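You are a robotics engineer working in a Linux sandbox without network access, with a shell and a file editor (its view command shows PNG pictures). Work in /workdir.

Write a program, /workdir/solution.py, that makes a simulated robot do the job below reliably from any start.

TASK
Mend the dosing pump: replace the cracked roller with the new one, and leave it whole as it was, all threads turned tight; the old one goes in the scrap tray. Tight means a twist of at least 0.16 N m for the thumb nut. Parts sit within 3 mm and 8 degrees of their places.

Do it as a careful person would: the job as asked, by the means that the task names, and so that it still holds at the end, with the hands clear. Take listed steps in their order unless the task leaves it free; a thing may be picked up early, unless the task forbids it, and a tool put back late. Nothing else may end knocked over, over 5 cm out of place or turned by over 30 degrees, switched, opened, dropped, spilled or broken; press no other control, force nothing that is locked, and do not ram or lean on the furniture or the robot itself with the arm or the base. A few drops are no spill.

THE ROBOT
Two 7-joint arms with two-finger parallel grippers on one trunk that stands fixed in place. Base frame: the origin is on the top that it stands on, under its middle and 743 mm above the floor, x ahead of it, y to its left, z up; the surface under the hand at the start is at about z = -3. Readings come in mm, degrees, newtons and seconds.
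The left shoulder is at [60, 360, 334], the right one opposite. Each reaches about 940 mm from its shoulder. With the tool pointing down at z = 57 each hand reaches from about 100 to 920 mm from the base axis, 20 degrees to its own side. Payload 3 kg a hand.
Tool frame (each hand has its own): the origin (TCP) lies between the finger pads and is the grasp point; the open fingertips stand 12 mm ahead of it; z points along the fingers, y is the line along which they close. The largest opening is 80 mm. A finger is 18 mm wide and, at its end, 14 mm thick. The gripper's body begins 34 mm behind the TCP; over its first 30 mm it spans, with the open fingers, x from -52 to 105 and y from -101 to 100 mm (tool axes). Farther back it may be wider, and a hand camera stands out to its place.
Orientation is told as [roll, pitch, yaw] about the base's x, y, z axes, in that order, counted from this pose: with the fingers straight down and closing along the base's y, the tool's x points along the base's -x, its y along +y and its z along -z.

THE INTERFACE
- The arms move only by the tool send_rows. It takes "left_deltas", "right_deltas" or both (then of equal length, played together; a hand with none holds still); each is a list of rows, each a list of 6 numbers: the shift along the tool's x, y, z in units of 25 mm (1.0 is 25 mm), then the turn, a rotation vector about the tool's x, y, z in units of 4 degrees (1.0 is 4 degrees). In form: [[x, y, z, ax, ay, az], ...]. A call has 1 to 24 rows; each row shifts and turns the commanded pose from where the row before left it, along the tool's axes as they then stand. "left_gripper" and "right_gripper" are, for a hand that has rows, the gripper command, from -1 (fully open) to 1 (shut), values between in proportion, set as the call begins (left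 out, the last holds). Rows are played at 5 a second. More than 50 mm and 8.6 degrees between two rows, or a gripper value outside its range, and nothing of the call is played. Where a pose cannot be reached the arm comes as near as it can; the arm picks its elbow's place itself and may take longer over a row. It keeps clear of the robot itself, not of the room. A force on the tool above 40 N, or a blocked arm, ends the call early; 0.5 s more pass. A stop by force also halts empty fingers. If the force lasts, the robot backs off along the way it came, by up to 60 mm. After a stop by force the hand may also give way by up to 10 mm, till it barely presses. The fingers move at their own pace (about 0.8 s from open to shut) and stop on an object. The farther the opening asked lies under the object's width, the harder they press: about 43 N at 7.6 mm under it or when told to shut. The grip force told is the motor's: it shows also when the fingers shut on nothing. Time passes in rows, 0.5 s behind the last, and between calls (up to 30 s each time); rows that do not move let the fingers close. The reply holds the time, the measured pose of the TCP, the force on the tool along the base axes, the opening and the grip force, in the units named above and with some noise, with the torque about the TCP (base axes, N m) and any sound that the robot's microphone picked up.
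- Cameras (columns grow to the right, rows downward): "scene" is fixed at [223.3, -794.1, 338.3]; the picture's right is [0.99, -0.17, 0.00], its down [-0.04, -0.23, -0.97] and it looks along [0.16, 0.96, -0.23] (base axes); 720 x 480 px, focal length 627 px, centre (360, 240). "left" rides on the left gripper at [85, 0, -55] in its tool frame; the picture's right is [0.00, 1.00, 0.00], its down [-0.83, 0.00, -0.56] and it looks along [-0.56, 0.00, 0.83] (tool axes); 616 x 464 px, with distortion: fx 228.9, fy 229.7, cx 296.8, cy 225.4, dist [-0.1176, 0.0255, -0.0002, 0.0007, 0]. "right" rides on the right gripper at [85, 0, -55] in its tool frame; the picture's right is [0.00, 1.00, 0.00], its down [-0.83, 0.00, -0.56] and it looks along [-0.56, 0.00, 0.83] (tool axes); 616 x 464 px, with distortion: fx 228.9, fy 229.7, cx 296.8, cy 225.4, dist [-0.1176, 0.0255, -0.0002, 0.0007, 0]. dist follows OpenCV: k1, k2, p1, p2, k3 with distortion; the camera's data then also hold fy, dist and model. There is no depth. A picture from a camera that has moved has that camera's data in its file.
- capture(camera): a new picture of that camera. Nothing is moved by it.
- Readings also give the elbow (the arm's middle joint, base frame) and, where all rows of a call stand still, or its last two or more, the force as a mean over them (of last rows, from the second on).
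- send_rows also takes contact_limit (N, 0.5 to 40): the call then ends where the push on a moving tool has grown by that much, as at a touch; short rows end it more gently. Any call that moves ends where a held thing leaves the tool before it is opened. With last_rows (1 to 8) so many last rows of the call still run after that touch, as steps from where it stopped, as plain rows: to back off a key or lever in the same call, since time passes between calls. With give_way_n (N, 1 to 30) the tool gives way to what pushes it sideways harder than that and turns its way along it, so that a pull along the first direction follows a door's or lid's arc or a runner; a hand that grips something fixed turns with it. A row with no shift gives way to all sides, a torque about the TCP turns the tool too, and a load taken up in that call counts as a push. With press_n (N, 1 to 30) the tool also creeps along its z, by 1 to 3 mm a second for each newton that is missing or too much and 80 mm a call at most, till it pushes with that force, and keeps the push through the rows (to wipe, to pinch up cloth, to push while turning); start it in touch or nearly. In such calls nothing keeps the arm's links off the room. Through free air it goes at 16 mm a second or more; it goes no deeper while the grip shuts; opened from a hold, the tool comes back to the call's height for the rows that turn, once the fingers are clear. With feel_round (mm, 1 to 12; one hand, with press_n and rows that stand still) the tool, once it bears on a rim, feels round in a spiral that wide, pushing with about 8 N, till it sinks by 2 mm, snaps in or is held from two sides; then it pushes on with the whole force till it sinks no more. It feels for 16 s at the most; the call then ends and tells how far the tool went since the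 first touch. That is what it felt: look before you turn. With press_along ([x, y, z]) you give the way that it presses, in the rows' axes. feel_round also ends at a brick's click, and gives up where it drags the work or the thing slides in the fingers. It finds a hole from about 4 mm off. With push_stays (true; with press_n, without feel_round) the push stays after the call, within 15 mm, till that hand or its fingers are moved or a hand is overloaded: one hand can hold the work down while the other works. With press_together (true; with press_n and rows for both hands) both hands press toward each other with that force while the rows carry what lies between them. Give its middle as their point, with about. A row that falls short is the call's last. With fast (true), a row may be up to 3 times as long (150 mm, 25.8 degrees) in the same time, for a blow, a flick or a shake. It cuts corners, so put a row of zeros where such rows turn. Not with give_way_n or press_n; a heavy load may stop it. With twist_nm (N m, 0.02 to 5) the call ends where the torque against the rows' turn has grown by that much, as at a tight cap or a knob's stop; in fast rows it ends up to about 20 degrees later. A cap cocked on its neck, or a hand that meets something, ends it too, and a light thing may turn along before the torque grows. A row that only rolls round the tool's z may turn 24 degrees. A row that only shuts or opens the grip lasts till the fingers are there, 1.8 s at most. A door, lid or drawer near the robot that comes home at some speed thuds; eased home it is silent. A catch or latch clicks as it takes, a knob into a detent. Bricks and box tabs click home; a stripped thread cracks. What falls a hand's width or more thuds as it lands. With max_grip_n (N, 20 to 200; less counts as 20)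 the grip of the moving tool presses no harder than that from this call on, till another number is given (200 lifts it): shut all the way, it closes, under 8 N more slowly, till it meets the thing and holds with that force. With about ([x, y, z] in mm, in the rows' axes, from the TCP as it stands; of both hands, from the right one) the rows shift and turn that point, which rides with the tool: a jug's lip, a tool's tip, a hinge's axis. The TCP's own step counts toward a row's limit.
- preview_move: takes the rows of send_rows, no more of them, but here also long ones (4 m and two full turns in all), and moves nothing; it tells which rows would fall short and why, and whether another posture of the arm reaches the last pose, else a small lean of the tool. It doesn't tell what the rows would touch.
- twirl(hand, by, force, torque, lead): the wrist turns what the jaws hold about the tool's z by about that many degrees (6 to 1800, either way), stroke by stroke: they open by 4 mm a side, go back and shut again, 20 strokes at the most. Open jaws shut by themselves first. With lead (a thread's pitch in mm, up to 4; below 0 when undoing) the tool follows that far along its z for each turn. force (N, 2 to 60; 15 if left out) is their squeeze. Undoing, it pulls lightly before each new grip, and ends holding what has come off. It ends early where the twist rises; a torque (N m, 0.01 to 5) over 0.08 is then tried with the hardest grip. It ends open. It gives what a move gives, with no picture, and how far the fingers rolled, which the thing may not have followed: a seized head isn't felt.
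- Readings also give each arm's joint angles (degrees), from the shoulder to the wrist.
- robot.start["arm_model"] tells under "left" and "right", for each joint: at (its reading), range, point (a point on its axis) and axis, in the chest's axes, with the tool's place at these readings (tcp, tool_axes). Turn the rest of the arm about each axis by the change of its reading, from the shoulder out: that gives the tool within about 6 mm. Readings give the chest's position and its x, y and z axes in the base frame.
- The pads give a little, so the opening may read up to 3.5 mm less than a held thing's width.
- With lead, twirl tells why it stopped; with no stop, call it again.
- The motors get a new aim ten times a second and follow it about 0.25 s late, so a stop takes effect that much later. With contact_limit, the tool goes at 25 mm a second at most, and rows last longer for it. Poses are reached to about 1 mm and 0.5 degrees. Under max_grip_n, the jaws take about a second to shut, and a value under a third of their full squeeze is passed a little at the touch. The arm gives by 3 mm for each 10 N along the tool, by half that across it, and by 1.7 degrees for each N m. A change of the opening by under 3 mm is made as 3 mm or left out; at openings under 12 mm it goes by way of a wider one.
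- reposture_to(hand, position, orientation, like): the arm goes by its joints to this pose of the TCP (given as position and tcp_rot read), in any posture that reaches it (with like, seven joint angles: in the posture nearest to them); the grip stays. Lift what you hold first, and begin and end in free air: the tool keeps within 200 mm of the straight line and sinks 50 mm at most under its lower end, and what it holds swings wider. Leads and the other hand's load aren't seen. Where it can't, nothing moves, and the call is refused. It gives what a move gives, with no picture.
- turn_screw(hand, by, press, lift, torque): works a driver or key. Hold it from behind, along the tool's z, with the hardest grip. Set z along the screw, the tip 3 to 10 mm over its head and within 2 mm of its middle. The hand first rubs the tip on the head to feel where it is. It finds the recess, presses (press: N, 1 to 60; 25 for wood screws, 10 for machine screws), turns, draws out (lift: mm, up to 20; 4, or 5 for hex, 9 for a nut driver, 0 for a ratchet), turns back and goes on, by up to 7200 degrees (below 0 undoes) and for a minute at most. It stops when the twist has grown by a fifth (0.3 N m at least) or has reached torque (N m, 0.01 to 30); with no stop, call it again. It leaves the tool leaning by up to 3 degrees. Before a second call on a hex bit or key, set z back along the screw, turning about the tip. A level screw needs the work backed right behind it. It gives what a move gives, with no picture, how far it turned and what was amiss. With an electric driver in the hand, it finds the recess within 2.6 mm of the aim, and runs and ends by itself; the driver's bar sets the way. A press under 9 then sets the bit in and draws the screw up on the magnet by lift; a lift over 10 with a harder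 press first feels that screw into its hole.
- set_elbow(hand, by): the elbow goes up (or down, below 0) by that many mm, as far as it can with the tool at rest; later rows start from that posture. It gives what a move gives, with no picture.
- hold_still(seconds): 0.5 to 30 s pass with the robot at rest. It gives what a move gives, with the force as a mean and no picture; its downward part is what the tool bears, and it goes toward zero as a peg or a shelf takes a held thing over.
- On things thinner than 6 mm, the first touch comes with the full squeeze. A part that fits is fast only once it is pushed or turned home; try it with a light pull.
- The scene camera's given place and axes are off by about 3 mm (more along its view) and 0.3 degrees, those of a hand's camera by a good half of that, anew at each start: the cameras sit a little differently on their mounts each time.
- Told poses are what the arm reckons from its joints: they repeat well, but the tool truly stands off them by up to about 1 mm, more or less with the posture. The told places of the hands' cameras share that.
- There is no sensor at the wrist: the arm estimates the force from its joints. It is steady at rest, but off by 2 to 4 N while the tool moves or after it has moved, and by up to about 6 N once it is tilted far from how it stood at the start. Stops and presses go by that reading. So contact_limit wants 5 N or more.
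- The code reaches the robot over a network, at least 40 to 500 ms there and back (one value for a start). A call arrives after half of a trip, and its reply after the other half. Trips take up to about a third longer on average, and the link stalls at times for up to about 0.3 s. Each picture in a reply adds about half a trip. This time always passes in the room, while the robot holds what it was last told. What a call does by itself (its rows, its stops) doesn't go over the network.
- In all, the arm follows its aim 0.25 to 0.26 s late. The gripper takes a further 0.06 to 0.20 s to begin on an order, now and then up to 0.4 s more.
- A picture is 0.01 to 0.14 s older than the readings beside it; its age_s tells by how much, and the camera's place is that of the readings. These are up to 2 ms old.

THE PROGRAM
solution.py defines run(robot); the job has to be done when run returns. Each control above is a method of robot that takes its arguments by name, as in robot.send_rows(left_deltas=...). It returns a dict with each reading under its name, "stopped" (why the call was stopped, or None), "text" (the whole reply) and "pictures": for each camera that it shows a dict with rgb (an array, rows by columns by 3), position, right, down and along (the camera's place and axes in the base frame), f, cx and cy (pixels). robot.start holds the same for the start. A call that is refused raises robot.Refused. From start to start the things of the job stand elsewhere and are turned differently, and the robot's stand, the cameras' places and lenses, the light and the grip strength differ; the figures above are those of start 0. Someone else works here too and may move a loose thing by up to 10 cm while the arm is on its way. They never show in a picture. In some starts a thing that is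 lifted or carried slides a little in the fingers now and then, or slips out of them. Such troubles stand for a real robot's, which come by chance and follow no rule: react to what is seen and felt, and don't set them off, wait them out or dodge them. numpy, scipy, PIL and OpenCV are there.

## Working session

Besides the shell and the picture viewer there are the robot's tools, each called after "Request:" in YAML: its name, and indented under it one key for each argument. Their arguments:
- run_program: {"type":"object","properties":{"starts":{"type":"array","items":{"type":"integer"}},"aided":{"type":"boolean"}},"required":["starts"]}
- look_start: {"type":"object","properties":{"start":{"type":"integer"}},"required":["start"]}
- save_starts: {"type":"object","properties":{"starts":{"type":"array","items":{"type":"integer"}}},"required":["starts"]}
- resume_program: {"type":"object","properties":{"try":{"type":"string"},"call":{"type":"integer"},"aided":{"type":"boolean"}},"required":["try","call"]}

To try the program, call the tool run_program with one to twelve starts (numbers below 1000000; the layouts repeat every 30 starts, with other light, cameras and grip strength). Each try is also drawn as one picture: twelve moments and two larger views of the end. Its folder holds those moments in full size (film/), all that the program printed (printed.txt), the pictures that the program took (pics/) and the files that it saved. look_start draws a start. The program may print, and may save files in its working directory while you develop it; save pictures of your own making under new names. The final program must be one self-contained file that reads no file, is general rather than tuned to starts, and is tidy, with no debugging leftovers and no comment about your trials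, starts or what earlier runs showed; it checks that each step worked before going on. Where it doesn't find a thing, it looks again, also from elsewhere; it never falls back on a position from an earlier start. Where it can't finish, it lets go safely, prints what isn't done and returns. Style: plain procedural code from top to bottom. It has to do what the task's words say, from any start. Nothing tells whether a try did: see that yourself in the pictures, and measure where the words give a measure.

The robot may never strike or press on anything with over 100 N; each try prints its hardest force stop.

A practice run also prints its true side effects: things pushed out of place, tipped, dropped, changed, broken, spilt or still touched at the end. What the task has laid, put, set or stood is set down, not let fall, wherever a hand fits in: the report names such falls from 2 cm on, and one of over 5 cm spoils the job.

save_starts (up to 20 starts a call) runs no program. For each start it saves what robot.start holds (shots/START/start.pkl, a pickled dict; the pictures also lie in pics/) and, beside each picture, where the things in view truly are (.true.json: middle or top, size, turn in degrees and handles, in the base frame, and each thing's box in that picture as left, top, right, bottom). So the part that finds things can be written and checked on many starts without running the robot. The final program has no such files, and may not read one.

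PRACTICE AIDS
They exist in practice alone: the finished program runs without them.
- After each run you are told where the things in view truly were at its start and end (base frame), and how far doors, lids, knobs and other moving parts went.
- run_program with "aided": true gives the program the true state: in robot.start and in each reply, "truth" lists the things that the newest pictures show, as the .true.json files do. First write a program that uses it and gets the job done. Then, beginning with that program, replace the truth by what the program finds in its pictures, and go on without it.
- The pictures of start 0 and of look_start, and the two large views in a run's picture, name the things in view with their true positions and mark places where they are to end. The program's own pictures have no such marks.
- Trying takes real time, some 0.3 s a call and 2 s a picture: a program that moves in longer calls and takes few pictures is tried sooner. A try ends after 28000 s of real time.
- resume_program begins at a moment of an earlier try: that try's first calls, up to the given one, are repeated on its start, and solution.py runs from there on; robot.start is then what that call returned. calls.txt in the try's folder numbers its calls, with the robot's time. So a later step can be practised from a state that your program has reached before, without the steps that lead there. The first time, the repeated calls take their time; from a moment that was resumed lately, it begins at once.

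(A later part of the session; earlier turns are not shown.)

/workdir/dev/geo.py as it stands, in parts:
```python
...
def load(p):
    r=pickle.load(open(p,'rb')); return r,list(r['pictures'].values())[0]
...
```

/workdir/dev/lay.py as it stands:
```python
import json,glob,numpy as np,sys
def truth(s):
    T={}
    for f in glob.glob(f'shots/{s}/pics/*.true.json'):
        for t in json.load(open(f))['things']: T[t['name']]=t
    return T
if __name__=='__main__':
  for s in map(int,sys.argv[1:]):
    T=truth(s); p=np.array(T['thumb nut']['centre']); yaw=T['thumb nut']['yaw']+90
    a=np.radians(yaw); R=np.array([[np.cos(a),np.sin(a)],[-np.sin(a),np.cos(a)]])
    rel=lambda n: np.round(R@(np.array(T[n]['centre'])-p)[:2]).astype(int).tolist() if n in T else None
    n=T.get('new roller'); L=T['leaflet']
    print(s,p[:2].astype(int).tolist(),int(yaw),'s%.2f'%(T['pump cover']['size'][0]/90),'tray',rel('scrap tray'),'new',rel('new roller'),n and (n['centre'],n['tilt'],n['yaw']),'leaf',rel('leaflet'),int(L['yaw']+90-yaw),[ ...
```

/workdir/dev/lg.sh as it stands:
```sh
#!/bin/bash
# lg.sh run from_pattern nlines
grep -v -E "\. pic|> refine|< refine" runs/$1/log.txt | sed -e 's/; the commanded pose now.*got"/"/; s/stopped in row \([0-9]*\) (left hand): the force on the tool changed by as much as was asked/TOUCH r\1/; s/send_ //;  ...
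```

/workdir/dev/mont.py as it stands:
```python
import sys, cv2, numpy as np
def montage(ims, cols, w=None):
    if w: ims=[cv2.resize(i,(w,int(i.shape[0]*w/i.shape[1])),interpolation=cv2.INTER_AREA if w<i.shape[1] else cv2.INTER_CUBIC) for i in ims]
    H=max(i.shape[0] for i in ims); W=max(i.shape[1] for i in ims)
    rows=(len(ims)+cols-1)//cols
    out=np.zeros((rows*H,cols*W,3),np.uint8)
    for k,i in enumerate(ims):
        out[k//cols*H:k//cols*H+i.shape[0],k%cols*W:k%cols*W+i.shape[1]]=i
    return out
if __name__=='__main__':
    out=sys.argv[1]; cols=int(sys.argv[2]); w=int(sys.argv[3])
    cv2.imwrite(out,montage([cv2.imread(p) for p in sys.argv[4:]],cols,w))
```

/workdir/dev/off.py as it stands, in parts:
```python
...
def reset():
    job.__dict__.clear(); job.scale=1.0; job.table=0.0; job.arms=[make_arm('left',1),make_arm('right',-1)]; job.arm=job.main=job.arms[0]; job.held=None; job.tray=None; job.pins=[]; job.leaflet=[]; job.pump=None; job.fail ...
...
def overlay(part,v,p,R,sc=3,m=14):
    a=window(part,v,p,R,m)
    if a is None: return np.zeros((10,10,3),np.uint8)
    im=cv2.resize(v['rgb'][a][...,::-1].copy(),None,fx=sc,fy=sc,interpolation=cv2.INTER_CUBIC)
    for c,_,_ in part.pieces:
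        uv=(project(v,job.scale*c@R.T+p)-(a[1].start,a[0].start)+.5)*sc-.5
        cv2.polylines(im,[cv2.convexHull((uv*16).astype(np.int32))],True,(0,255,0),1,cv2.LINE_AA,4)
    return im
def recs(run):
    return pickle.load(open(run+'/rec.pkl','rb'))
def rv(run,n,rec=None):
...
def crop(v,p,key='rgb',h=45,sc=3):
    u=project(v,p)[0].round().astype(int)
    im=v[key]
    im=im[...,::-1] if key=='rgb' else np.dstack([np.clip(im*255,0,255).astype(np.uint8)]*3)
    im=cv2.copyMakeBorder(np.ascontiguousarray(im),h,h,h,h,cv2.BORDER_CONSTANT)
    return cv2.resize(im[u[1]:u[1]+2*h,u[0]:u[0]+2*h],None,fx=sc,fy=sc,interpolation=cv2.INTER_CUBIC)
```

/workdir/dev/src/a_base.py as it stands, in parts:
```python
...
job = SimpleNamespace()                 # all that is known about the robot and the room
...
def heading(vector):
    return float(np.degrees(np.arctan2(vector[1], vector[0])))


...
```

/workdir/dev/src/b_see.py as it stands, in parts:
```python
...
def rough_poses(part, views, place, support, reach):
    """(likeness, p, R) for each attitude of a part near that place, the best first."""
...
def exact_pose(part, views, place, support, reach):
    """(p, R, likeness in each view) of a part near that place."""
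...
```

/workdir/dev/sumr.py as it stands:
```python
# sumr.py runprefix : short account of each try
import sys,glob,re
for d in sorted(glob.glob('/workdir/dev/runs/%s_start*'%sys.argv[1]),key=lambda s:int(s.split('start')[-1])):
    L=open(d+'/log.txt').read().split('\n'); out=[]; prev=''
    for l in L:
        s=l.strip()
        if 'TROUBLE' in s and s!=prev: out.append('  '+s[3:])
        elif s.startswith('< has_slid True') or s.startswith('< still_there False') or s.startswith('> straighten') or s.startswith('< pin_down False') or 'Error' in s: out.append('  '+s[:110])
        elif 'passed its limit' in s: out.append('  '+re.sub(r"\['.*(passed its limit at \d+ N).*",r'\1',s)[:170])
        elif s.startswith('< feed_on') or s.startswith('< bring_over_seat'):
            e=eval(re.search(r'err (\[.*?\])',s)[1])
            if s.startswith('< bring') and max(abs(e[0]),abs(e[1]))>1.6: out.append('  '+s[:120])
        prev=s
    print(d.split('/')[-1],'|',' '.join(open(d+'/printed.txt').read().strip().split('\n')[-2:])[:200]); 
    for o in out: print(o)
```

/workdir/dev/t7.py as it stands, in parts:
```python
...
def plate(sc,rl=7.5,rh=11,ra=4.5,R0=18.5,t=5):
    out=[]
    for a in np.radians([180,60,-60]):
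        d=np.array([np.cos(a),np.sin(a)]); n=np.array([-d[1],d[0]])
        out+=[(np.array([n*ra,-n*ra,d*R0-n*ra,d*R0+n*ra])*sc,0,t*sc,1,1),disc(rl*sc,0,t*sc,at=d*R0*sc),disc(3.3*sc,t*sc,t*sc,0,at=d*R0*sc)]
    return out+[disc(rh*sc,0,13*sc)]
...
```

Request:
run_program:
  starts: [30,32,35,36,42,43,45,51,52,53,56,59]
  aided: true

```text
start 30: the program ran to its end; ended at 757 s after 347 calls; force stops 0; side effects: none; picture: runs/033_start30/film.png
truly, at the start (base frame, mm): new roller middle [164.0, 63.0, 8.0], turned -17.0 degrees; pump roller middle [370.0, 84.0, 61.0], turned -94.0 degrees; pump roller middle [373.0, 116.0, 61.0], turned -94.0 degrees; rotor plate middle [358.0, 101.0, 79.0], turned -94.0 degrees; thumb nut middle [362.0, 101.0, 93.0], turned -94.0 degrees; pump cover middle [362.0, 101.0, 86.0], turned -94.0 degrees; cracked roller middle [344.0, 102.0, 61.0], turned -94.0 degrees; scrap top [341.0, -178.0, 1.0], turned -97.0 degrees; scrap tray middle [341.0, -178.0, 10.0], turned -97.0 degrees; leaflet middle [631.0, 137.0, 132.0], turned -78.0 degrees
truly, at the end (base frame, mm): new roller middle [344.0, 102.0, 61.0], turned -21.0 degrees; pump roller middle [370.0, 84.0, 61.0], turned -94.0 degrees; pump roller middle [373.0, 116.0, 61.0], turned -94.0 degrees; rotor plate middle [358.0, 101.0, 79.0], turned -94.0 degrees; thumb nut middle [362.0, 101.0, 93.0], turned -176.0 degrees; pump cover middle [362.0, 101.0, 86.0], turned -94.0 degrees; cracked roller middle [341.0, -179.0, 12.0], turned -89.0 degrees; scrap top [341.0, -178.0, 1.0], turned -97.0 degrees; leaflet middle [631.0, 137.0, 132.0], turned -78.0 degrees; scrap tray middle [341.0, -178.0, 10.0], turned -97.0 degrees
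The pump is mended.
clock 757.0 cpu 15

start 32: the program ran to its end; ended at 522 s after 224 calls; force stops 0; side effects: dp roller0 is still touched; picture: runs/033_start32/film.png
truly, at the start (base frame, mm): new roller middle [392.0, 70.0, 4.0], turned -98.0 degrees; rotor plate middle [304.0, 26.0, 73.0], turned -95.0 degrees; thumb nut middle [309.0, 25.0, 86.0], turned -95.0 degrees; pump cover middle [309.0, 25.0, 79.0], turned -95.0 degrees; scrap top [282.0, -253.0, -2.0], turned -98.0 degrees; leaflet middle [549.0, 52.0, 121.0], turned -84.0 degrees; scrap tray middle [282.0, -253.0, 8.0], turned -98.0 degrees
truly, at the end (base frame, mm): new roller middle [373.0, -261.0, 366.0], turned -97.0 degrees; pump roller middle [316.0, 9.0, 55.0], turned -95.0 degrees; pump roller middle [319.0, 40.0, 55.0], turned -95.0 degrees; rotor plate middle [201.0, 68.0, 2.0], turned -35.0 degrees; thumb nut middle [318.0, 161.0, 2.0], turned 165.0 degrees; pump cover middle [192.0, -97.0, 32.0], turned -125.0 degrees; cracked roller middle [285.0, -253.0, 9.0], turned -89.0 degrees; scrap top [282.0, -253.0, -2.0], turned -98.0 degrees; scrap tray middle [282.0, -253.0, 8.0], turned -98.0 degrees
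Trying again: there is no room to set the new roller down.
Trying again: there is no room to set the new roller down.
Trying again: there is no room to set the new roller down.
Trying again: there is no room to set the new roller down.
Trying again: there is no room to set the new roller down.
Trying again: there is no room to set the new roller down.
Trying again: there is no room to set the new roller down.
Trying again: there is no room to set the new roller down.
Trying again: there is no room to set the new roller down.
Trying again: there is no room to set the new roller down.
Trying again: there is no room to set the new roller down.
Trying again: there is no room to set the new roller down.
Not done: fitting the new roller, putting the rotor plate back, screwing the thumb nut tight, putting the cover back.
clock 522.0 cpu 35

start 35: the program ran to its end; ended at 764 s after 378 calls; force stops 0; side effects: none; picture: runs/033_start35/film.png
truly, at the start (base frame, mm): new roller middle [328.0, 138.0, 7.0], turned -149.0 degrees; pump roller middle [327.0, -4.0, 57.0], turned -96.0 degrees; pump roller middle [330.0, 26.0, 57.0], turned -96.0 degrees; rotor plate middle [315.0, 13.0, 75.0], turned -96.0 degrees; thumb nut middle [320.0, 12.0, 88.0], turned -96.0 degrees; pump cover middle [320.0, 12.0, 81.0], turned -96.0 degrees; cracked roller middle [302.0, 14.0, 57.0], turned -96.0 degrees; scrap top [289.0, -266.0, 1.0], turned -99.0 degrees; leaflet middle [533.0, -97.0, 130.0], turned -100.0 degrees
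truly, at the end (base frame, mm): new roller middle [302.0, 13.0, 57.0], turned -156.0 degrees; pump roller middle [327.0, -4.0, 57.0], turned -96.0 degrees; pump roller middle [330.0, 26.0, 57.0], turned -96.0 degrees; rotor plate middle [315.0, 13.0, 75.0], turned -96.0 degrees; thumb nut middle [320.0, 12.0, 88.0], turned -11.0 degrees; pump cover middle [320.0, 12.0, 81.0], turned -96.0 degrees; cracked roller middle [293.0, -266.0, 11.0], turned -90.0 degrees; scrap top [289.0, -266.0, 1.0], turned -99.0 degrees; leaflet middle [533.0, -97.0, 130.0], turned -100.0 degrees; scrap tray middle [289.0, -266.0, 10.0], turned -99.0 degrees
Trying again: the thumb nut has slipped out of the fingers.
The pump is mended.
clock 764.0 cpu 17

start 36: the program ran to its end; ended at 732 s after 344 calls; force stops 0; side effects: none; picture: runs/033_start36/film.png
truly, at the start (base frame, mm): new roller middle [274.0, 348.0, 3.0], turned -98.0 degrees; pump roller middle [339.0, 88.0, 53.0], turned -97.0 degrees; pump roller middle [342.0, 119.0, 53.0], turned -97.0 degrees; rotor plate middle [327.0, 105.0, 71.0], turned -97.0 degrees; thumb nut middle [332.0, 105.0, 84.0], turned -97.0 degrees; pump cover middle [332.0, 105.0, 77.0], turned -97.0 degrees; cracked roller middle [314.0, 107.0, 53.0], turned -97.0 degrees; scrap top [298.0, -173.0, -4.0], turned -100.0 degrees; leaflet middle [544.0, -25.0, 127.0], turned -111.0 degrees; scrap tray middle [298.0, -173.0, 6.0], turned -100.0 degrees
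truly, at the end (base frame, mm): new roller middle [314.0, 107.0, 53.0], turned -107.0 degrees; pump roller middle [339.0, 88.0, 53.0], turned -97.0 degrees; pump roller middle [342.0, 119.0, 53.0], turned -97.0 degrees; rotor plate middle [327.0, 105.0, 71.0], turned -97.0 degrees; thumb nut middle [332.0, 105.0, 84.0], turned -13.0 degrees; pump cover middle [332.0, 105.0, 77.0], turned -97.0 degrees; cracked roller middle [298.0, -174.0, 7.0], turned -89.0 degrees; scrap top [298.0, -173.0, -4.0], turned -100.0 degrees; leaflet middle [544.0, -25.0, 127.0], turned -111.0 degrees; scrap tray middle [298.0, -173.0, 6.0], turned -100.0 degrees
The pump is mended.
clock 731.6 cpu 14

start 42: the program ran to its end; ended at 731 s after 358 calls; force stops 0; side effects: none; picture: runs/033_start42/film.png
truly, at the start (base frame, mm): new roller middle [147.0, 118.0, 5.0], turned 95.0 degrees; pump roller middle [284.0, 103.0, 56.0], turned -87.0 degrees; pump roller middle [282.0, 134.0, 56.0], turned -87.0 degrees; rotor plate middle [269.0, 118.0, 73.0], turned -87.0 degrees; thumb nut middle [274.0, 118.0, 86.0], turned -87.0 degrees; pump cover middle [274.0, 118.0, 79.0], turned -87.0 degrees; cracked roller middle [256.0, 117.0, 56.0], turned -87.0 degrees; scrap top [290.0, -162.0, -1.0], turned -90.0 degrees; leaflet middle [559.0, 53.0, 127.0], turned -68.0 degrees; scrap tray middle [290.0, -162.0, 8.0], turned -90.0 degrees
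truly, at the end (base frame, mm): new roller middle [256.0, 117.0, 56.0], turned 100.0 degrees; pump roller middle [284.0, 103.0, 56.0], turned -86.0 degrees; pump roller middle [282.0, 134.0, 56.0], turned -87.0 degrees; rotor plate middle [270.0, 118.0, 73.0], turned -87.0 degrees; thumb nut middle [274.0, 118.0, 86.0], turned 162.0 degrees; pump cover middle [274.0, 118.0, 79.0], turned -86.0 degrees; cracked roller middle [283.0, -161.0, 9.0], turned -89.0 degrees; scrap top [290.0, -162.0, -1.0], turned -90.0 degrees; leaflet middle [559.0, 53.0, 127.0], turned -68.0 degrees; scrap tray middle [290.0, -162.0, 8.0], turned -90.0 degrees
The pump is mended.
clock 731.1 cpu 15

start 43: the program ran to its end; ended at 772 s after 366 calls; force stops 0; side effects: none; picture: runs/033_start43/film.png
truly, at the start (base frame, mm): new roller middle [216.0, 103.0, 7.0], turned 57.0 degrees; pump roller middle [366.0, 118.0, 57.0], turned -93.0 degrees; pump roller middle [367.0, 149.0, 57.0], turned -93.0 degrees; rotor plate middle [353.0, 134.0, 75.0], turned -93.0 degrees; thumb nut middle [358.0, 134.0, 88.0], turned -93.0 degrees; pump cover middle [358.0, 134.0, 81.0], turned -93.0 degrees; cracked roller middle [340.0, 135.0, 57.0], turned -93.0 degrees; scrap top [342.0, -146.0, 0.0], turned -96.0 degrees; leaflet middle [696.0, 114.0, 126.0], turned -94.0 degrees; scrap tray middle [342.0, -146.0, 10.0], turned -96.0 degrees
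truly, at the end (base frame, mm): new roller middle [340.0, 135.0, 57.0], turned 54.0 degrees; pump roller middle [366.0, 118.0, 57.0], turned -93.0 degrees; pump roller middle [368.0, 149.0, 57.0], turned -93.0 degrees; rotor plate middle [354.0, 134.0, 75.0], turned -93.0 degrees; thumb nut middle [358.0, 134.0, 88.0], turned -16.0 degrees; pump cover middle [358.0, 134.0, 81.0], turned -93.0 degrees; cracked roller middle [343.0, -145.0, 11.0], turned -91.0 degrees; scrap top [342.0, -146.0, 0.0], turned -96.0 degrees; leaflet middle [696.0, 114.0, 126.0], turned -94.0 degrees; scrap tray middle [342.0, -146.0, 10.0], turned -96.0 degrees
The pump is mended.
clock 771.5 cpu 15

start 45: the program ran to its end; ended at 801 s after 388 calls; force stops 0; side effects: none; picture: runs/033_start45/film.png
truly, at the start (base frame, mm): new roller middle [267.0, -36.0, 7.0], turned 20.0 degrees; pump roller middle [326.0, 42.0, 58.0], turned -93.0 degrees; pump roller middle [327.0, 75.0, 58.0], turned -93.0 degrees; rotor plate middle [312.0, 59.0, 77.0], turned -93.0 degrees; thumb nut middle [317.0, 59.0, 91.0], turned -93.0 degrees; pump cover middle [317.0, 59.0, 83.0], turned -93.0 degrees; cracked roller middle [298.0, 60.0, 58.0], turned -93.0 degrees; scrap top [305.0, -221.0, -2.0], turned -96.0 degrees; leaflet middle [582.0, 125.0, 137.0], turned -82.0 degrees; scrap tray middle [305.0, -221.0, 7.0], turned -96.0 degrees
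truly, at the end (base frame, mm): new roller middle [298.0, 60.0, 58.0], turned 132.0 degrees; pump roller middle [326.0, 42.0, 58.0], turned -92.0 degrees; pump roller middle [327.0, 75.0, 58.0], turned -92.0 degrees; rotor plate middle [312.0, 59.0, 77.0], turned -93.0 degrees; thumb nut middle [317.0, 59.0, 91.0], turned 111.0 degrees; pump cover middle [317.0, 59.0, 83.0], turned -92.0 degrees; cracked roller middle [308.0, -221.0, 9.0], turned -90.0 degrees; scrap top [305.0, -221.0, -2.0], turned -96.0 degrees; leaflet middle [582.0, 125.0, 137.0], turned -82.0 degrees; scrap tray middle [305.0, -221.0, 7.0], turned -96.0 degrees
The pump is mended.
clock 801.1 cpu 16

start 51: the program ran to its end; ended at 770 s after 352 calls; force stops 0; side effects: none; picture: runs/033_start51/film.png
truly, at the start (base frame, mm): new roller middle [357.0, 271.0, 4.0], turned 7.0 degrees; pump roller middle [348.0, -24.0, 56.0], turned -84.0 degrees; pump roller middle [345.0, 8.0, 56.0], turned -84.0 degrees; rotor plate middle [332.0, -9.0, 75.0], turned -84.0 degrees; thumb nut middle [337.0, -9.0, 88.0], turned -84.0 degrees; pump cover middle [337.0, -9.0, 81.0], turned -84.0 degrees; cracked roller middle [319.0, -11.0, 56.0], turned -84.0 degrees; scrap top [364.0, -288.0, -3.0], turned -87.0 degrees; leaflet middle [616.0, 0.0, 136.0], turned -94.0 degrees; scrap tray middle [364.0, -288.0, 6.0], turned -87.0 degrees
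truly, at the end (base frame, mm): new roller middle [319.0, -11.0, 56.0], turned 15.0 degrees; pump roller middle [348.0, -24.0, 56.0], turned -84.0 degrees; pump roller middle [344.0, 8.0, 56.0], turned -83.0 degrees; rotor plate middle [332.0, -10.0, 75.0], turned -85.0 degrees; thumb nut middle [337.0, -9.0, 88.0], turned -70.0 degrees; pump cover middle [337.0, -9.0, 81.0], turned -84.0 degrees; cracked roller middle [367.0, -288.0, 8.0], turned -94.0 degrees; scrap top [364.0, -288.0, -3.0], turned -87.0 degrees; leaflet middle [616.0, 0.0, 136.0], turned -94.0 degrees; scrap tray middle [364.0, -288.0, 6.0], turned -87.0 degrees
The pump is mended.
clock 769.5 cpu 15

start 52: the program ran to its end; ended at 768 s after 493 calls; force stops 0; side effects: none; picture: runs/033_start52/film.png
truly, at the start (base frame, mm): new roller middle [194.0, 64.0, 7.0], turned 141.0 degrees; pump roller middle [365.0, 121.0, 58.0], turned -89.0 degrees; pump roller middle [364.0, 152.0, 58.0], turned -89.0 degrees; rotor plate middle [351.0, 136.0, 76.0], turned -89.0 degrees; thumb nut middle [355.0, 137.0, 89.0], turned -89.0 degrees; pump cover middle [355.0, 137.0, 82.0], turned -89.0 degrees; cracked roller middle [337.0, 136.0, 58.0], turned -89.0 degrees; scrap top [358.0, -143.0, 0.0], turned -92.0 degrees; leaflet middle [622.0, 40.0, 134.0], turned -96.0 degrees; scrap tray middle [358.0, -143.0, 9.0], turned -92.0 degrees
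truly, at the end (base frame, mm): new roller middle [337.0, 136.0, 58.0], turned 139.0 degrees; pump roller middle [365.0, 121.0, 58.0], turned -89.0 degrees; pump roller middle [364.0, 152.0, 58.0], turned -89.0 degrees; rotor plate middle [361.0, -5.0, 4.0], turned -51.0 degrees; thumb nut middle [278.0, 21.0, 4.0], turned 165.0 degrees; pump cover middle [235.0, 230.0, 34.0], turned -89.0 degrees; cracked roller middle [356.0, -143.0, 11.0], turned -73.0 degrees; scrap top [358.0, -143.0, 0.0], turned -92.0 degrees; scrap tray middle [358.0, -143.0, 9.0], turned -92.0 degrees
Trying again: the rotor plate is nowhere to be seen.
Trying again: the rotor plate is nowhere to be seen.
Trying again: the rotor plate is nowhere to be seen.
Trying again: the rotor plate is nowhere to be seen.
Trying again: the rotor plate is nowhere to be seen.
Trying again: the rotor plate is nowhere to be seen.
Not done: putting the rotor plate back, screwing the thumb nut tight, putting the cover back.
clock 767.5 cpu 39

start 53: the program ran to its end; ended at 854 s after 404 calls; force stops 0; side effects: none; picture: runs/033_start53/film.png
truly, at the start (base frame, mm): new roller middle [236.0, 189.0, 4.0], turned -114.0 degrees; pump roller middle [366.0, 36.0, 56.0], turned -89.0 degrees; pump roller middle [366.0, 67.0, 56.0], turned -89.0 degrees; rotor plate middle [352.0, 51.0, 74.0], turned -89.0 degrees; thumb nut middle [357.0, 51.0, 87.0], turned -89.0 degrees; pump cover middle [357.0, 51.0, 80.0], turned -89.0 degrees; cracked roller middle [339.0, 51.0, 56.0], turned -89.0 degrees; scrap top [363.0, -229.0, -2.0], turned -92.0 degrees; leaflet middle [646.0, 179.0, 123.0], turned -82.0 degrees
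truly, at the end (base frame, mm): new roller middle [339.0, 51.0, 56.0], turned -138.0 degrees; pump roller middle [366.0, 36.0, 56.0], turned -89.0 degrees; pump roller middle [366.0, 67.0, 56.0], turned -89.0 degrees; rotor plate middle [352.0, 51.0, 74.0], turned -89.0 degrees; thumb nut middle [357.0, 51.0, 87.0], turned 36.0 degrees; pump cover middle [357.0, 51.0, 80.0], turned -88.0 degrees; cracked roller middle [364.0, -228.0, 8.0], turned -90.0 degrees; scrap top [363.0, -229.0, -2.0], turned -92.0 degrees; leaflet middle [646.0, 179.0, 123.0], turned -82.0 degrees; scrap tray middle [363.0, -229.0, 7.0], turned -92.0 degrees
The pump is mended.
clock 853.7 cpu 18

start 56: the program ran to its end; ended at 542 s after 199 calls; force stops 0; side effects: dp roller0 is still touched; picture: runs/033_start56/film.png
truly, at the start (base frame, mm): new roller middle [332.0, 253.0, 4.0], turned -26.0 degrees; pump roller middle [308.0, 58.0, 56.0], turned -92.0 degrees; pump roller middle [310.0, 90.0, 56.0], turned -92.0 degrees; rotor plate middle [295.0, 75.0, 74.0], turned -92.0 degrees; thumb nut middle [300.0, 75.0, 88.0], turned -92.0 degrees; pump cover middle [300.0, 75.0, 81.0], turned -92.0 degrees; cracked roller middle [281.0, 76.0, 56.0], turned -92.0 degrees; scrap top [287.0, -205.0, -3.0], turned -95.0 degrees; leaflet middle [502.0, 71.0, 134.0], turned -86.0 degrees; scrap tray middle [287.0, -205.0, 6.0], turned -95.0 degrees
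truly, at the end (base frame, mm): new roller middle [332.0, 252.0, 366.0], turned -26.0 degrees; pump roller middle [309.0, 59.0, 56.0], turned -92.0 degrees; pump roller middle [310.0, 90.0, 56.0], turned -92.0 degrees; rotor plate middle [298.0, -94.0, 1.0], turned -93.0 degrees; thumb nut middle [378.0, -215.0, 0.0], turned 75.0 degrees; pump cover middle [192.0, -58.0, 32.0], turned -122.0 degrees; cracked roller middle [291.0, -205.0, 7.0], turned -90.0 degrees; scrap top [287.0, -205.0, -3.0], turned -95.0 degrees; leaflet middle [502.0, 71.0, 134.0], turned -86.0 degrees
Trying again: there is no room to set the new roller down.
Trying again: there is no room to set the new roller down.
Trying again: there is no room to set the new roller down.
Trying again: there is no room to set the new roller down.
Trying again: there is no room to set the new roller down.
Trying again: there is no room to set the new roller down.
Trying again: there is no room to set the new roller down.
Trying again: there is no room to set the new roller down.
Trying again: there is no room to set the new roller down.
Trying again: there is no room to set the new roller down.
Trying again: there is no room to set the new roller down.
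Trying again: there is no room to set the new roller down.
Not done: fitting the new roller, putting the rotor plate back, screwing the thumb nut tight, putting the cover back.
clock 542.2 cpu 27

start 59: the program ran to its end; ended at 727 s after 379 calls; force stops 0; side effects: none; picture: runs/033_start59/film.png
truly, at the start (base frame, mm): new roller middle [335.0, -75.0, 6.0], turned 172.0 degrees; pump roller middle [282.0, 81.0, 59.0], turned -86.0 degrees; rotor plate middle [266.0, 96.0, 78.0], turned -86.0 degrees; thumb nut middle [271.0, 97.0, 91.0], turned -86.0 degrees; pump cover middle [271.0, 97.0, 84.0], turned -86.0 degrees; cracked roller middle [252.0, 95.0, 59.0], turned -86.0 degrees; scrap top [293.0, -183.0, -1.0], turned -89.0 degrees; leaflet middle [549.0, 179.0, 119.0], turned -65.0 degrees; scrap tray middle [293.0, -183.0, 9.0], turned -89.0 degrees
truly, at the end (base frame, mm): new roller middle [252.0, 96.0, 59.0], turned 135.0 degrees; pump roller middle [282.0, 82.0, 59.0], turned -98.0 degrees; pump roller middle [279.0, 113.0, 59.0], turned -87.0 degrees; rotor plate middle [267.0, 97.0, 78.0], turned -86.0 degrees; thumb nut middle [527.0, -25.0, 10.0], turned -6.0 degrees; pump cover middle [312.0, 256.0, 35.0], turned -86.0 degrees; cracked roller middle [290.0, -182.0, 10.0], turned -77.0 degrees; scrap top [293.0, -183.0, -1.0], turned -89.0 degrees
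Trying again: the thumb nut has slipped out of the fingers.
Trying again: there is no room to grip the thumb nut.
Trying again: there is no room to grip the thumb nut.
Trying again: there is no room to grip the thumb nut.
Trying again: there is no room to grip the thumb nut.
Trying again: there is no room to grip the thumb nut.
Trying again: there is no room to grip the thumb nut.
Not done: screwing the thumb nut tight, putting the cover back.
clock 726.9 cpu 17
```

```bash
cd /workdir/dev && python sumr.py 033 | cut -c1-200 | uniq | head -80; ./lg.sh 033_start52 '> refit_plate' 30
```

```text
033_start30 | The pump is mended. clock 757.0 cpu 15
  > straighten_arm
033_start32 | Not done: fitting the new roller, putting the rotor plate back, screwing the thumb nut tight, putting the cover back. clock 522.0 cpu 35
  TROUBLE there is no room to set the new roller down
033_start35 | The pump is mended. clock 764.0 cpu 17
  TROUBLE the thumb nut has slipped out of the fingers
  < still_there False
  < pin_down False EST new roller [328.3, 138.0, 7.6] err [-34.7, -53.0, 0.6] truetilt 0
  > straighten_arm
033_start36 | The pump is mended. clock 731.6 cpu 14
  > straighten_arm
  < bring_over_seat None EST new roller [314.8, 107.0, 83.2] err [1.8, 0.0, 0.2] truetilt 0
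033_start42 | The pump is mended. clock 731.1 cpu 15
  > straighten_arm
033_start43 | The pump is mended. clock 771.5 cpu 15
  > straighten_arm
  < bring_over_seat None EST rotor plate [358.1, 133.8, 99.6] err [1.2, 2.0, 0.6] truetilt 0
033_start45 | The pump is mended. clock 801.1 cpu 16
  > straighten_arm
033_start51 | The pump is mended. clock 769.5 cpu 15
  > straighten_arm
033_start52 | Not done: putting the rotor plate back, screwing the thumb nut tight, putting the cover back. clock 767.5 cpu 39
  > straighten_arm
  < pin_down False EST rotor plate [363.3, -0.5, 4.1] err [-0.8, 2.0, 0.1] truetilt 0
  < pin_down False
  > straighten_arm
  TROUBLE the rotor plate is nowhere to be seen
  > straighten_arm
  TROUBLE the rotor plate is nowhere to be seen
033_start53 | The pump is mended. clock 853.7 cpu 18
  > straighten_arm
033_start56 | Not done: fitting the new roller, putting the rotor plate back, screwing the thumb nut tight, putting the cover back. clock 542.2 cpu 27
  TROUBLE there is no room to set the new roller down
033_start59 | Not done: screwing the thumb nut tight, putting the cover back. clock 726.9 cpu 17
  > straighten_arm
  TROUBLE the thumb nut has slipped out of the fingers
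  > straighten_arm
  < pin_down False EST thumb nut [265.3, 59.5, 52.9] err [-261.7, 84.5, 42.9] truetilt 90
  TROUBLE there is no room to grip the thumb nut
> refit_plate @217
> bring_over_seat rotor plate 97.00 
> locate rotor plate @217
> pin_down rotor plate [363.3, -0.5, 4.1] 
. 213 440s R 3  [447.8, 63.2, 126.7] [-0.2, 0.4, 0.0]  F [-0.0, 0.0, 1.0] w 31.6   
. 214 441s R 2  [448.5, 63.4, 73.5] [-0.4, 0.4, 0.0]  F [-1.0, 0.0, 0.0] w 31.6   
. 216 442s R 4  [447.9, -67.5, 74.3] [-0.2, 0.4, 0.0]  F [-1.0, 1.0, 1.0] w 31.6   
. 218 444s R 2  [448.2, -1.7, 74.2] [-0.5, 0.4, 0.0]  F [-2.0, 0.0, -0.0] w 31.6   
> exact_pose rotor plate [view,view,view] [363.3, -0.5, 4.1] -3.80 14 
< exact_pose [[362.8, -6.3, 3.9],R(t1.3 y117.5),[0.32,0.25,0.42]] 
< pin_down False EST rotor plate [363.3, -0.5, 4.1] err [-0.8, 2.0, 0.1] truetilt 0
. 220 447s R 5  [448.5, -1.1, 225.7] [-0.3, 0.4, 0.0]  F [0.0, -0.0, 0.0] w 31.6   
. 221 448s R 2  [448.8, 65.0, 225.6] [-0.5, 0.4, 0.0]  F [-0.0, -0.0, 0.0] w 31.6   
. 223 450s R 4  [448.5, -66.7, 226.5] [-0.2, 0.4, 0.0]  F [0.0, 1.0, -0.0] w 31.6   
. 225 451s R 2  [448.9, -0.5, 225.9] [-0.5, 0.4, 0.0]  F [-0.0, -1.0, 0.0] w 31.6   
> sightings rotor plate [view,view,view] 
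< sightings [[363.6, -1.4, 1.5]] 
> pin_down rotor plate [363.6, -1.4, 1.5] 
. 227 453s R 2  [449.6, 63.8, 225.4] [-0.5, 0.4, 0.0]  F [-0.0, -1.0, 0.0] w 31.6   
. 228 454s R 5  [448.6, 62.7, 70.8] [-0.4, 0.5, 0.0]  F [0.0, 0.0, 1.0] w 31.6   
. 230 456s R 4  [448.0, -67.7, 72.1] [-0.2, 0.4, 0.0]  F [-1.0, 0.0, -0.0] w 31.6   
. 232 458s R 2  [448.3, -2.7, 71.4] [-0.5, 0.4, 0.0]  F [0.0, 0.0, 0.0] w 31.6   
> exact_pose rotor plate [view,view,view] [363.6, -1.4, 1.5] -3.80 14 
< exact_pose [[363.1, -6.4, 3.9],R(t2.4 y117.5),[0.31,0.25,0.44]] 
< pin_down False 
. 234 461s R 8  [449.6, -0.1, 340.4] [-0.4, 0.4, 0.0]  F [-0.0, 1.0, 0.0] w 31.6   
. 235 463s R 6  [402.0, 201.8, 338.6] [-0.6, 20.3, -0.4] q[23.0, 34.0, 42.0] F [0.0, -1.0, -1.0] w 31.6   
> straighten_arm 
. 237 464s R 1  [402.1, 201.2, 343.8] [-0.4, 20.2, -0.3] q[23.0, 34.0, 42.0] F [0.0, -1.0, 0.0] w 31.6   
. 238 466s R 7  [330.9, -29.4, 345.7] [-0.2, 0.1, -0.1]  F [1.0, 1.0, 1.0] w 31.6   
```

View /workdir/runs/033_start56/film.png

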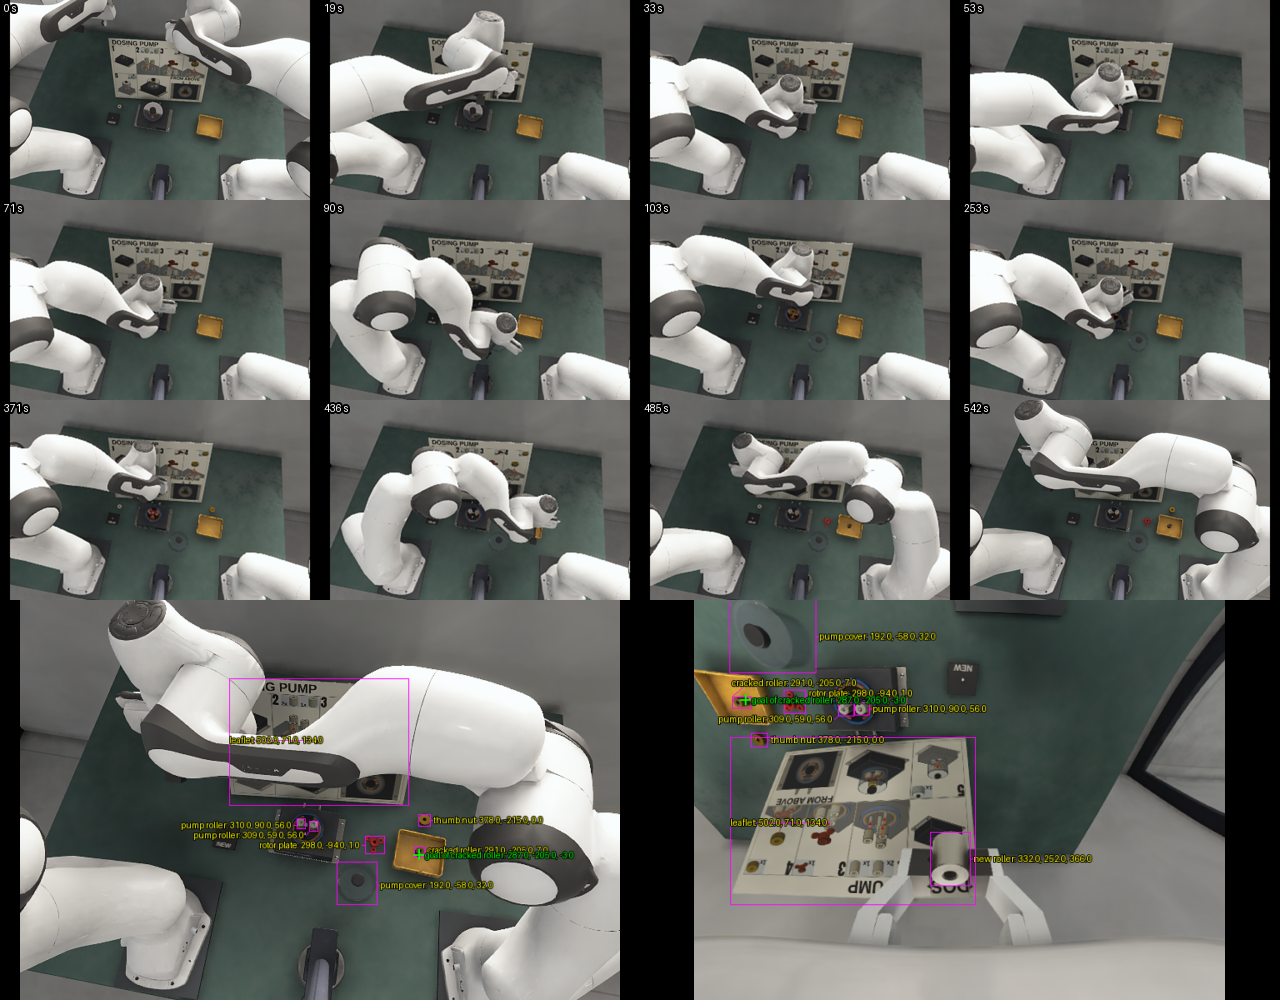

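```bash
cd /workdir/dev && grep -n -E "pic [0-9]+ call (215|217|219)$" runs/033_start52/log.txt; cat > /tmp/v1.py <<'E'
exec(open('/workdir/dev/off.py').read())
reset(); run='/workdir/runs/033_start52'; rec=recs(run)
import re
L=open(run+'/log.txt').read()
ns=[int(re.search(r'pic (\d+) call %d\n'%c,L)[1]) for c in (215,217,219)]
ims=[]
for n in ns:
    v=rv(run,n,rec); p=np.array([363.3,-0.5,4])
    ims.append(np.vstack([crop(v,p,'rgb',70,2),crop(v,p,'red',70,2),crop(v,p,'table',70,2),crop(v,p,'warmth',70,2)]))
cv2.imwrite('/tmp/a.png',np.hstack(ims))
E
python /tmp/v1.py
```

```text
333:        . pic 37 call 215
335:        . pic 38 call 217
337:        . pic 39 call 219
```

View /tmp/a.png

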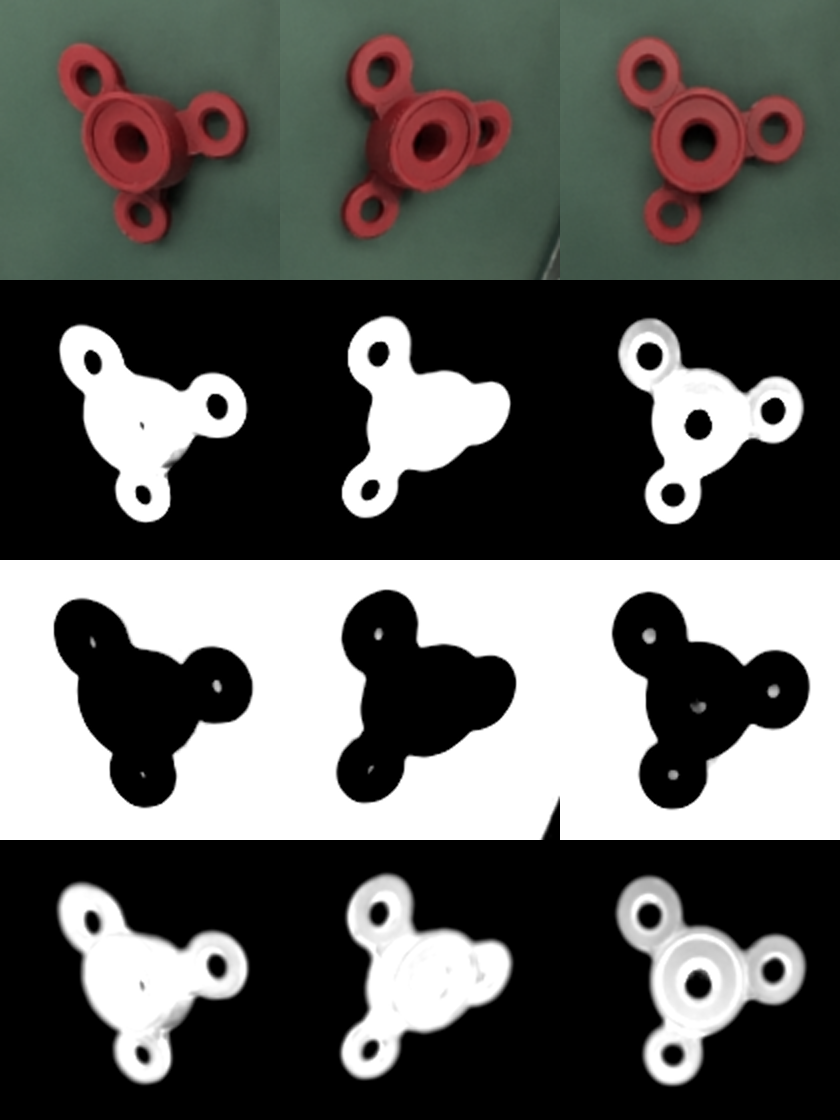

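View /workdir/runs/033_start59/film.png

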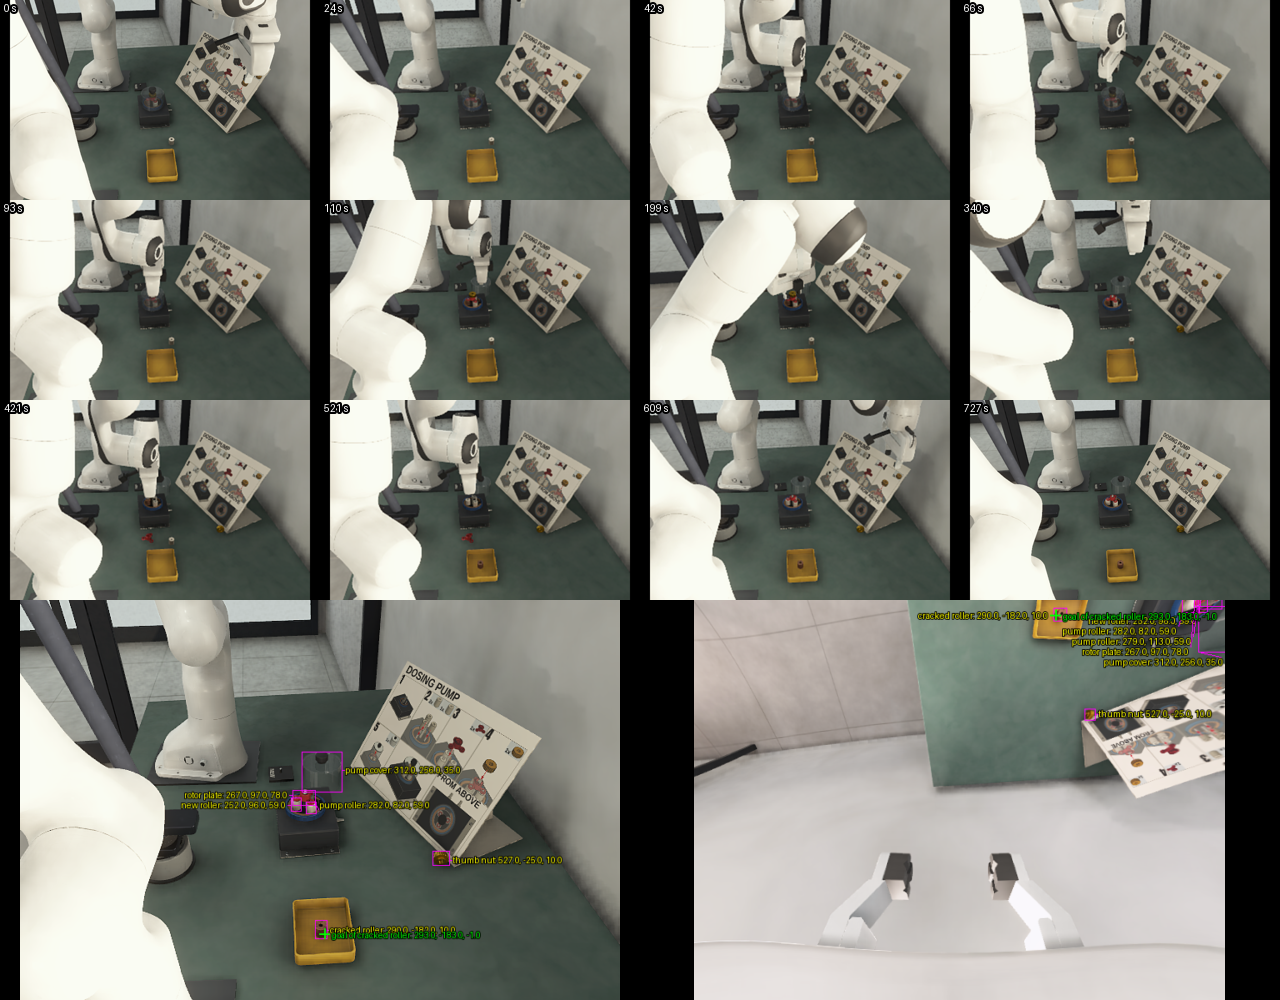

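```bash
cd /workdir/dev && grep -E "< (survey|sight_knob|sight_on_axis)" runs/033_start52/log.txt; cat > /tmp/v1.py <<'E'
exec(open('/workdir/dev/off.py').read())
reset(); run='/workdir/runs/033_start52'; rec=recs(run)
vs=[rv(run,n,rec) for n in (37,38,39)]
snap=[s for s in pickle.load(open(run+'/snap.pkl','rb')) if s[0]==217][-1]
st=pickle.loads(snap[2]); job.__dict__.update(st)
print(job.scale, heading(job.plate.R[:,0]), vs[0]['truth']['rotor plate'])
p=np.array([363.3,-0.5,4.1])
for l,q,R in rough_poses(job.plate,vs,p,-3.8,14): print(round(l,2),q.round(1),heading(R[:,0]))
q,R,l=exact_pose(job.plate,vs,p,-3.8,14)
cv2.imwrite('/tmp/a.png',np.hstack([cv2.resize(overlay(job.plate,v,q,R),(360,360)) for v in vs]))
E
python /tmp/v1.py
```

```text
< survey None EST cover [355.5, 135.5, 117.5] err [0.5, -1.5, 3.5] truetilt 0 scale 1.000 table -4.5 cam [0.0, 0.0, 0.0]
< sight_knob None EST cover [354.5, 137.2, 113.0] err [-0.5, 0.2, -1.3] truetilt 0 scale 0.957 table -3.8 cam [-1.6, -0.2, 5.6]
  < sight_on_axis [[354.8, 137.1, 88.3],R(t0.0 y0.0)] 
  < sight_on_axis [[354.7, 137.3, 75.9],R(t0.0 y60.8)] 
0.9572727272727273 90.78982997765938 {'name': 'rotor plate', 'centre': [361.0, -5.0, 4.0], 'size': [45.0, 41.0, 15.0], 'yaw': -51.0, 'tilt': 0, 'foot_top_z': [-4.0, 11.0]}
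0.2 [362.9  -6.5   3.7] 120.78982997765938
0.19 [363.3 -11.1   4.1] 135.7898299776594
0.16 [364.8  -1.    1.1] 105.78982997765938
0.14 [ 3.642e+02 -2.000e-01  3.000e+00] 90.78982997765938
0.05 [373.7  10.1   4.9] 45.78982997765939
-0.01 [361.    6.6  -2.6] 30.789829977659384
-0.04 [367.3  -2.5   5.3] 75.78982997765938
-0.05 [368.4  -5.5  21.4] 60.78982997765937
```

View /tmp/a.png

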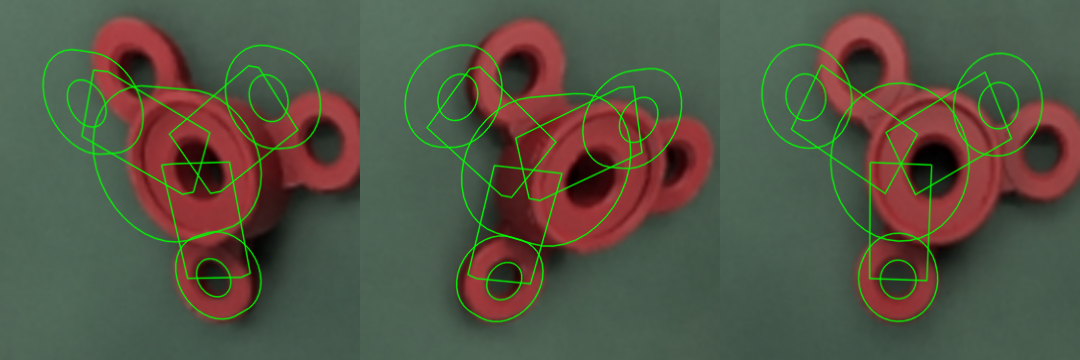

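```bash
cd /workdir/dev && grep -n -A9 "> pin_down thumb nut" runs/033_start59/log.txt | grep -E "pic|pin_down|< exact" | head -24;  grep -n -A11 "> pin_down thumb nut" runs/033_start35/log.txt | grep -E "pic|pin_down|< exact" | head -10
```

```text
153:    > pin_down thumb nut [265.3, 59.5, 52.9] 
162-      . pic 17 call 110
183:    > pin_down thumb nut [523.2, -25.0, 13.3] 
186-      . pic 23 call 124
189-      . pic 24 call 127
192-      . pic 25 call 130
462:      > pin_down thumb nut [527.5, -24.8, 11.3] 
465-        . pic 56 call 286
468-        . pic 57 call 289
471-        . pic 58 call 292
494:      > pin_down thumb nut [527.7, -24.9, 11.8] 
498-        . pic 59 call 301
501-        . pic 60 call 304
527:      > pin_down thumb nut [529.6, -25.8, 11.9] 
531-        . pic 62 call 316
534-        . pic 63 call 319
560:      > pin_down thumb nut [527.7, -24.6, 11.2] 
564-        . pic 65 call 331
567-        . pic 66 call 334
593:      > pin_down thumb nut [529.5, -25.8, 11.4] 
597-        . pic 68 call 346
600-        . pic 69 call 349
626:      > pin_down thumb nut [527.7, -24.7, 11.8] 
630-        . pic 71 call 361
144:    > pin_down thumb nut [310.4, -111.7, 4.7] 
147-      . pic 16 call 97
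149-      . pic 17 call 99
151-      . pic 18 call 101
475:      > pin_down thumb nut [311.9, -98.6, 4.3] 
478-        . pic 58 call 287
480-        . pic 59 call 289
482-        . pic 60 call 291
```

```bash
cd /workdir/dev && cat > /tmp/v1.py <<'E'
exec(open('/workdir/dev/off.py').read())
rows=[]
for run,ns in (('032_start17',(101,102,103)),('033_start35',(58,59,60)),('033_start59',(56,57,58))):
    reset(); run='/workdir/runs/'+run; rec=recs(run)
    vs=[rv(run,n,rec) for n in ns]
    t=vs[-1]['truth']['thumb nut']; print(t); p=np.array(t['centre'])
    rows.append(np.hstack([crop(v,p,'rgb',36,3) for v in vs]+[crop(v,p,'hole',36,3) for v in vs]))
cv2.imwrite('/tmp/a.png',np.vstack(rows))
E
python /tmp/v1.py
```

```text
{'name': 'thumb nut', 'centre': [274.0, -1.0, 27.0], 'size': [29.0, 29.0, 14.0], 'yaw': -8.0, 'tilt': 155, 'foot_top_z': [14.0, 41.0]}
{'name': 'thumb nut', 'centre': [312.0, -98.0, 4.0], 'size': [28.0, 28.0, 14.0], 'yaw': 172.0, 'tilt': 0, 'foot_top_z': [-3.0, 11.0]}
{'name': 'thumb nut', 'centre': [527.0, -25.0, 10.0], 'size': [30.0, 30.0, 15.0], 'yaw': -6.0, 'tilt': 90, 'foot_top_z': [-11.0, 31.0]}
```

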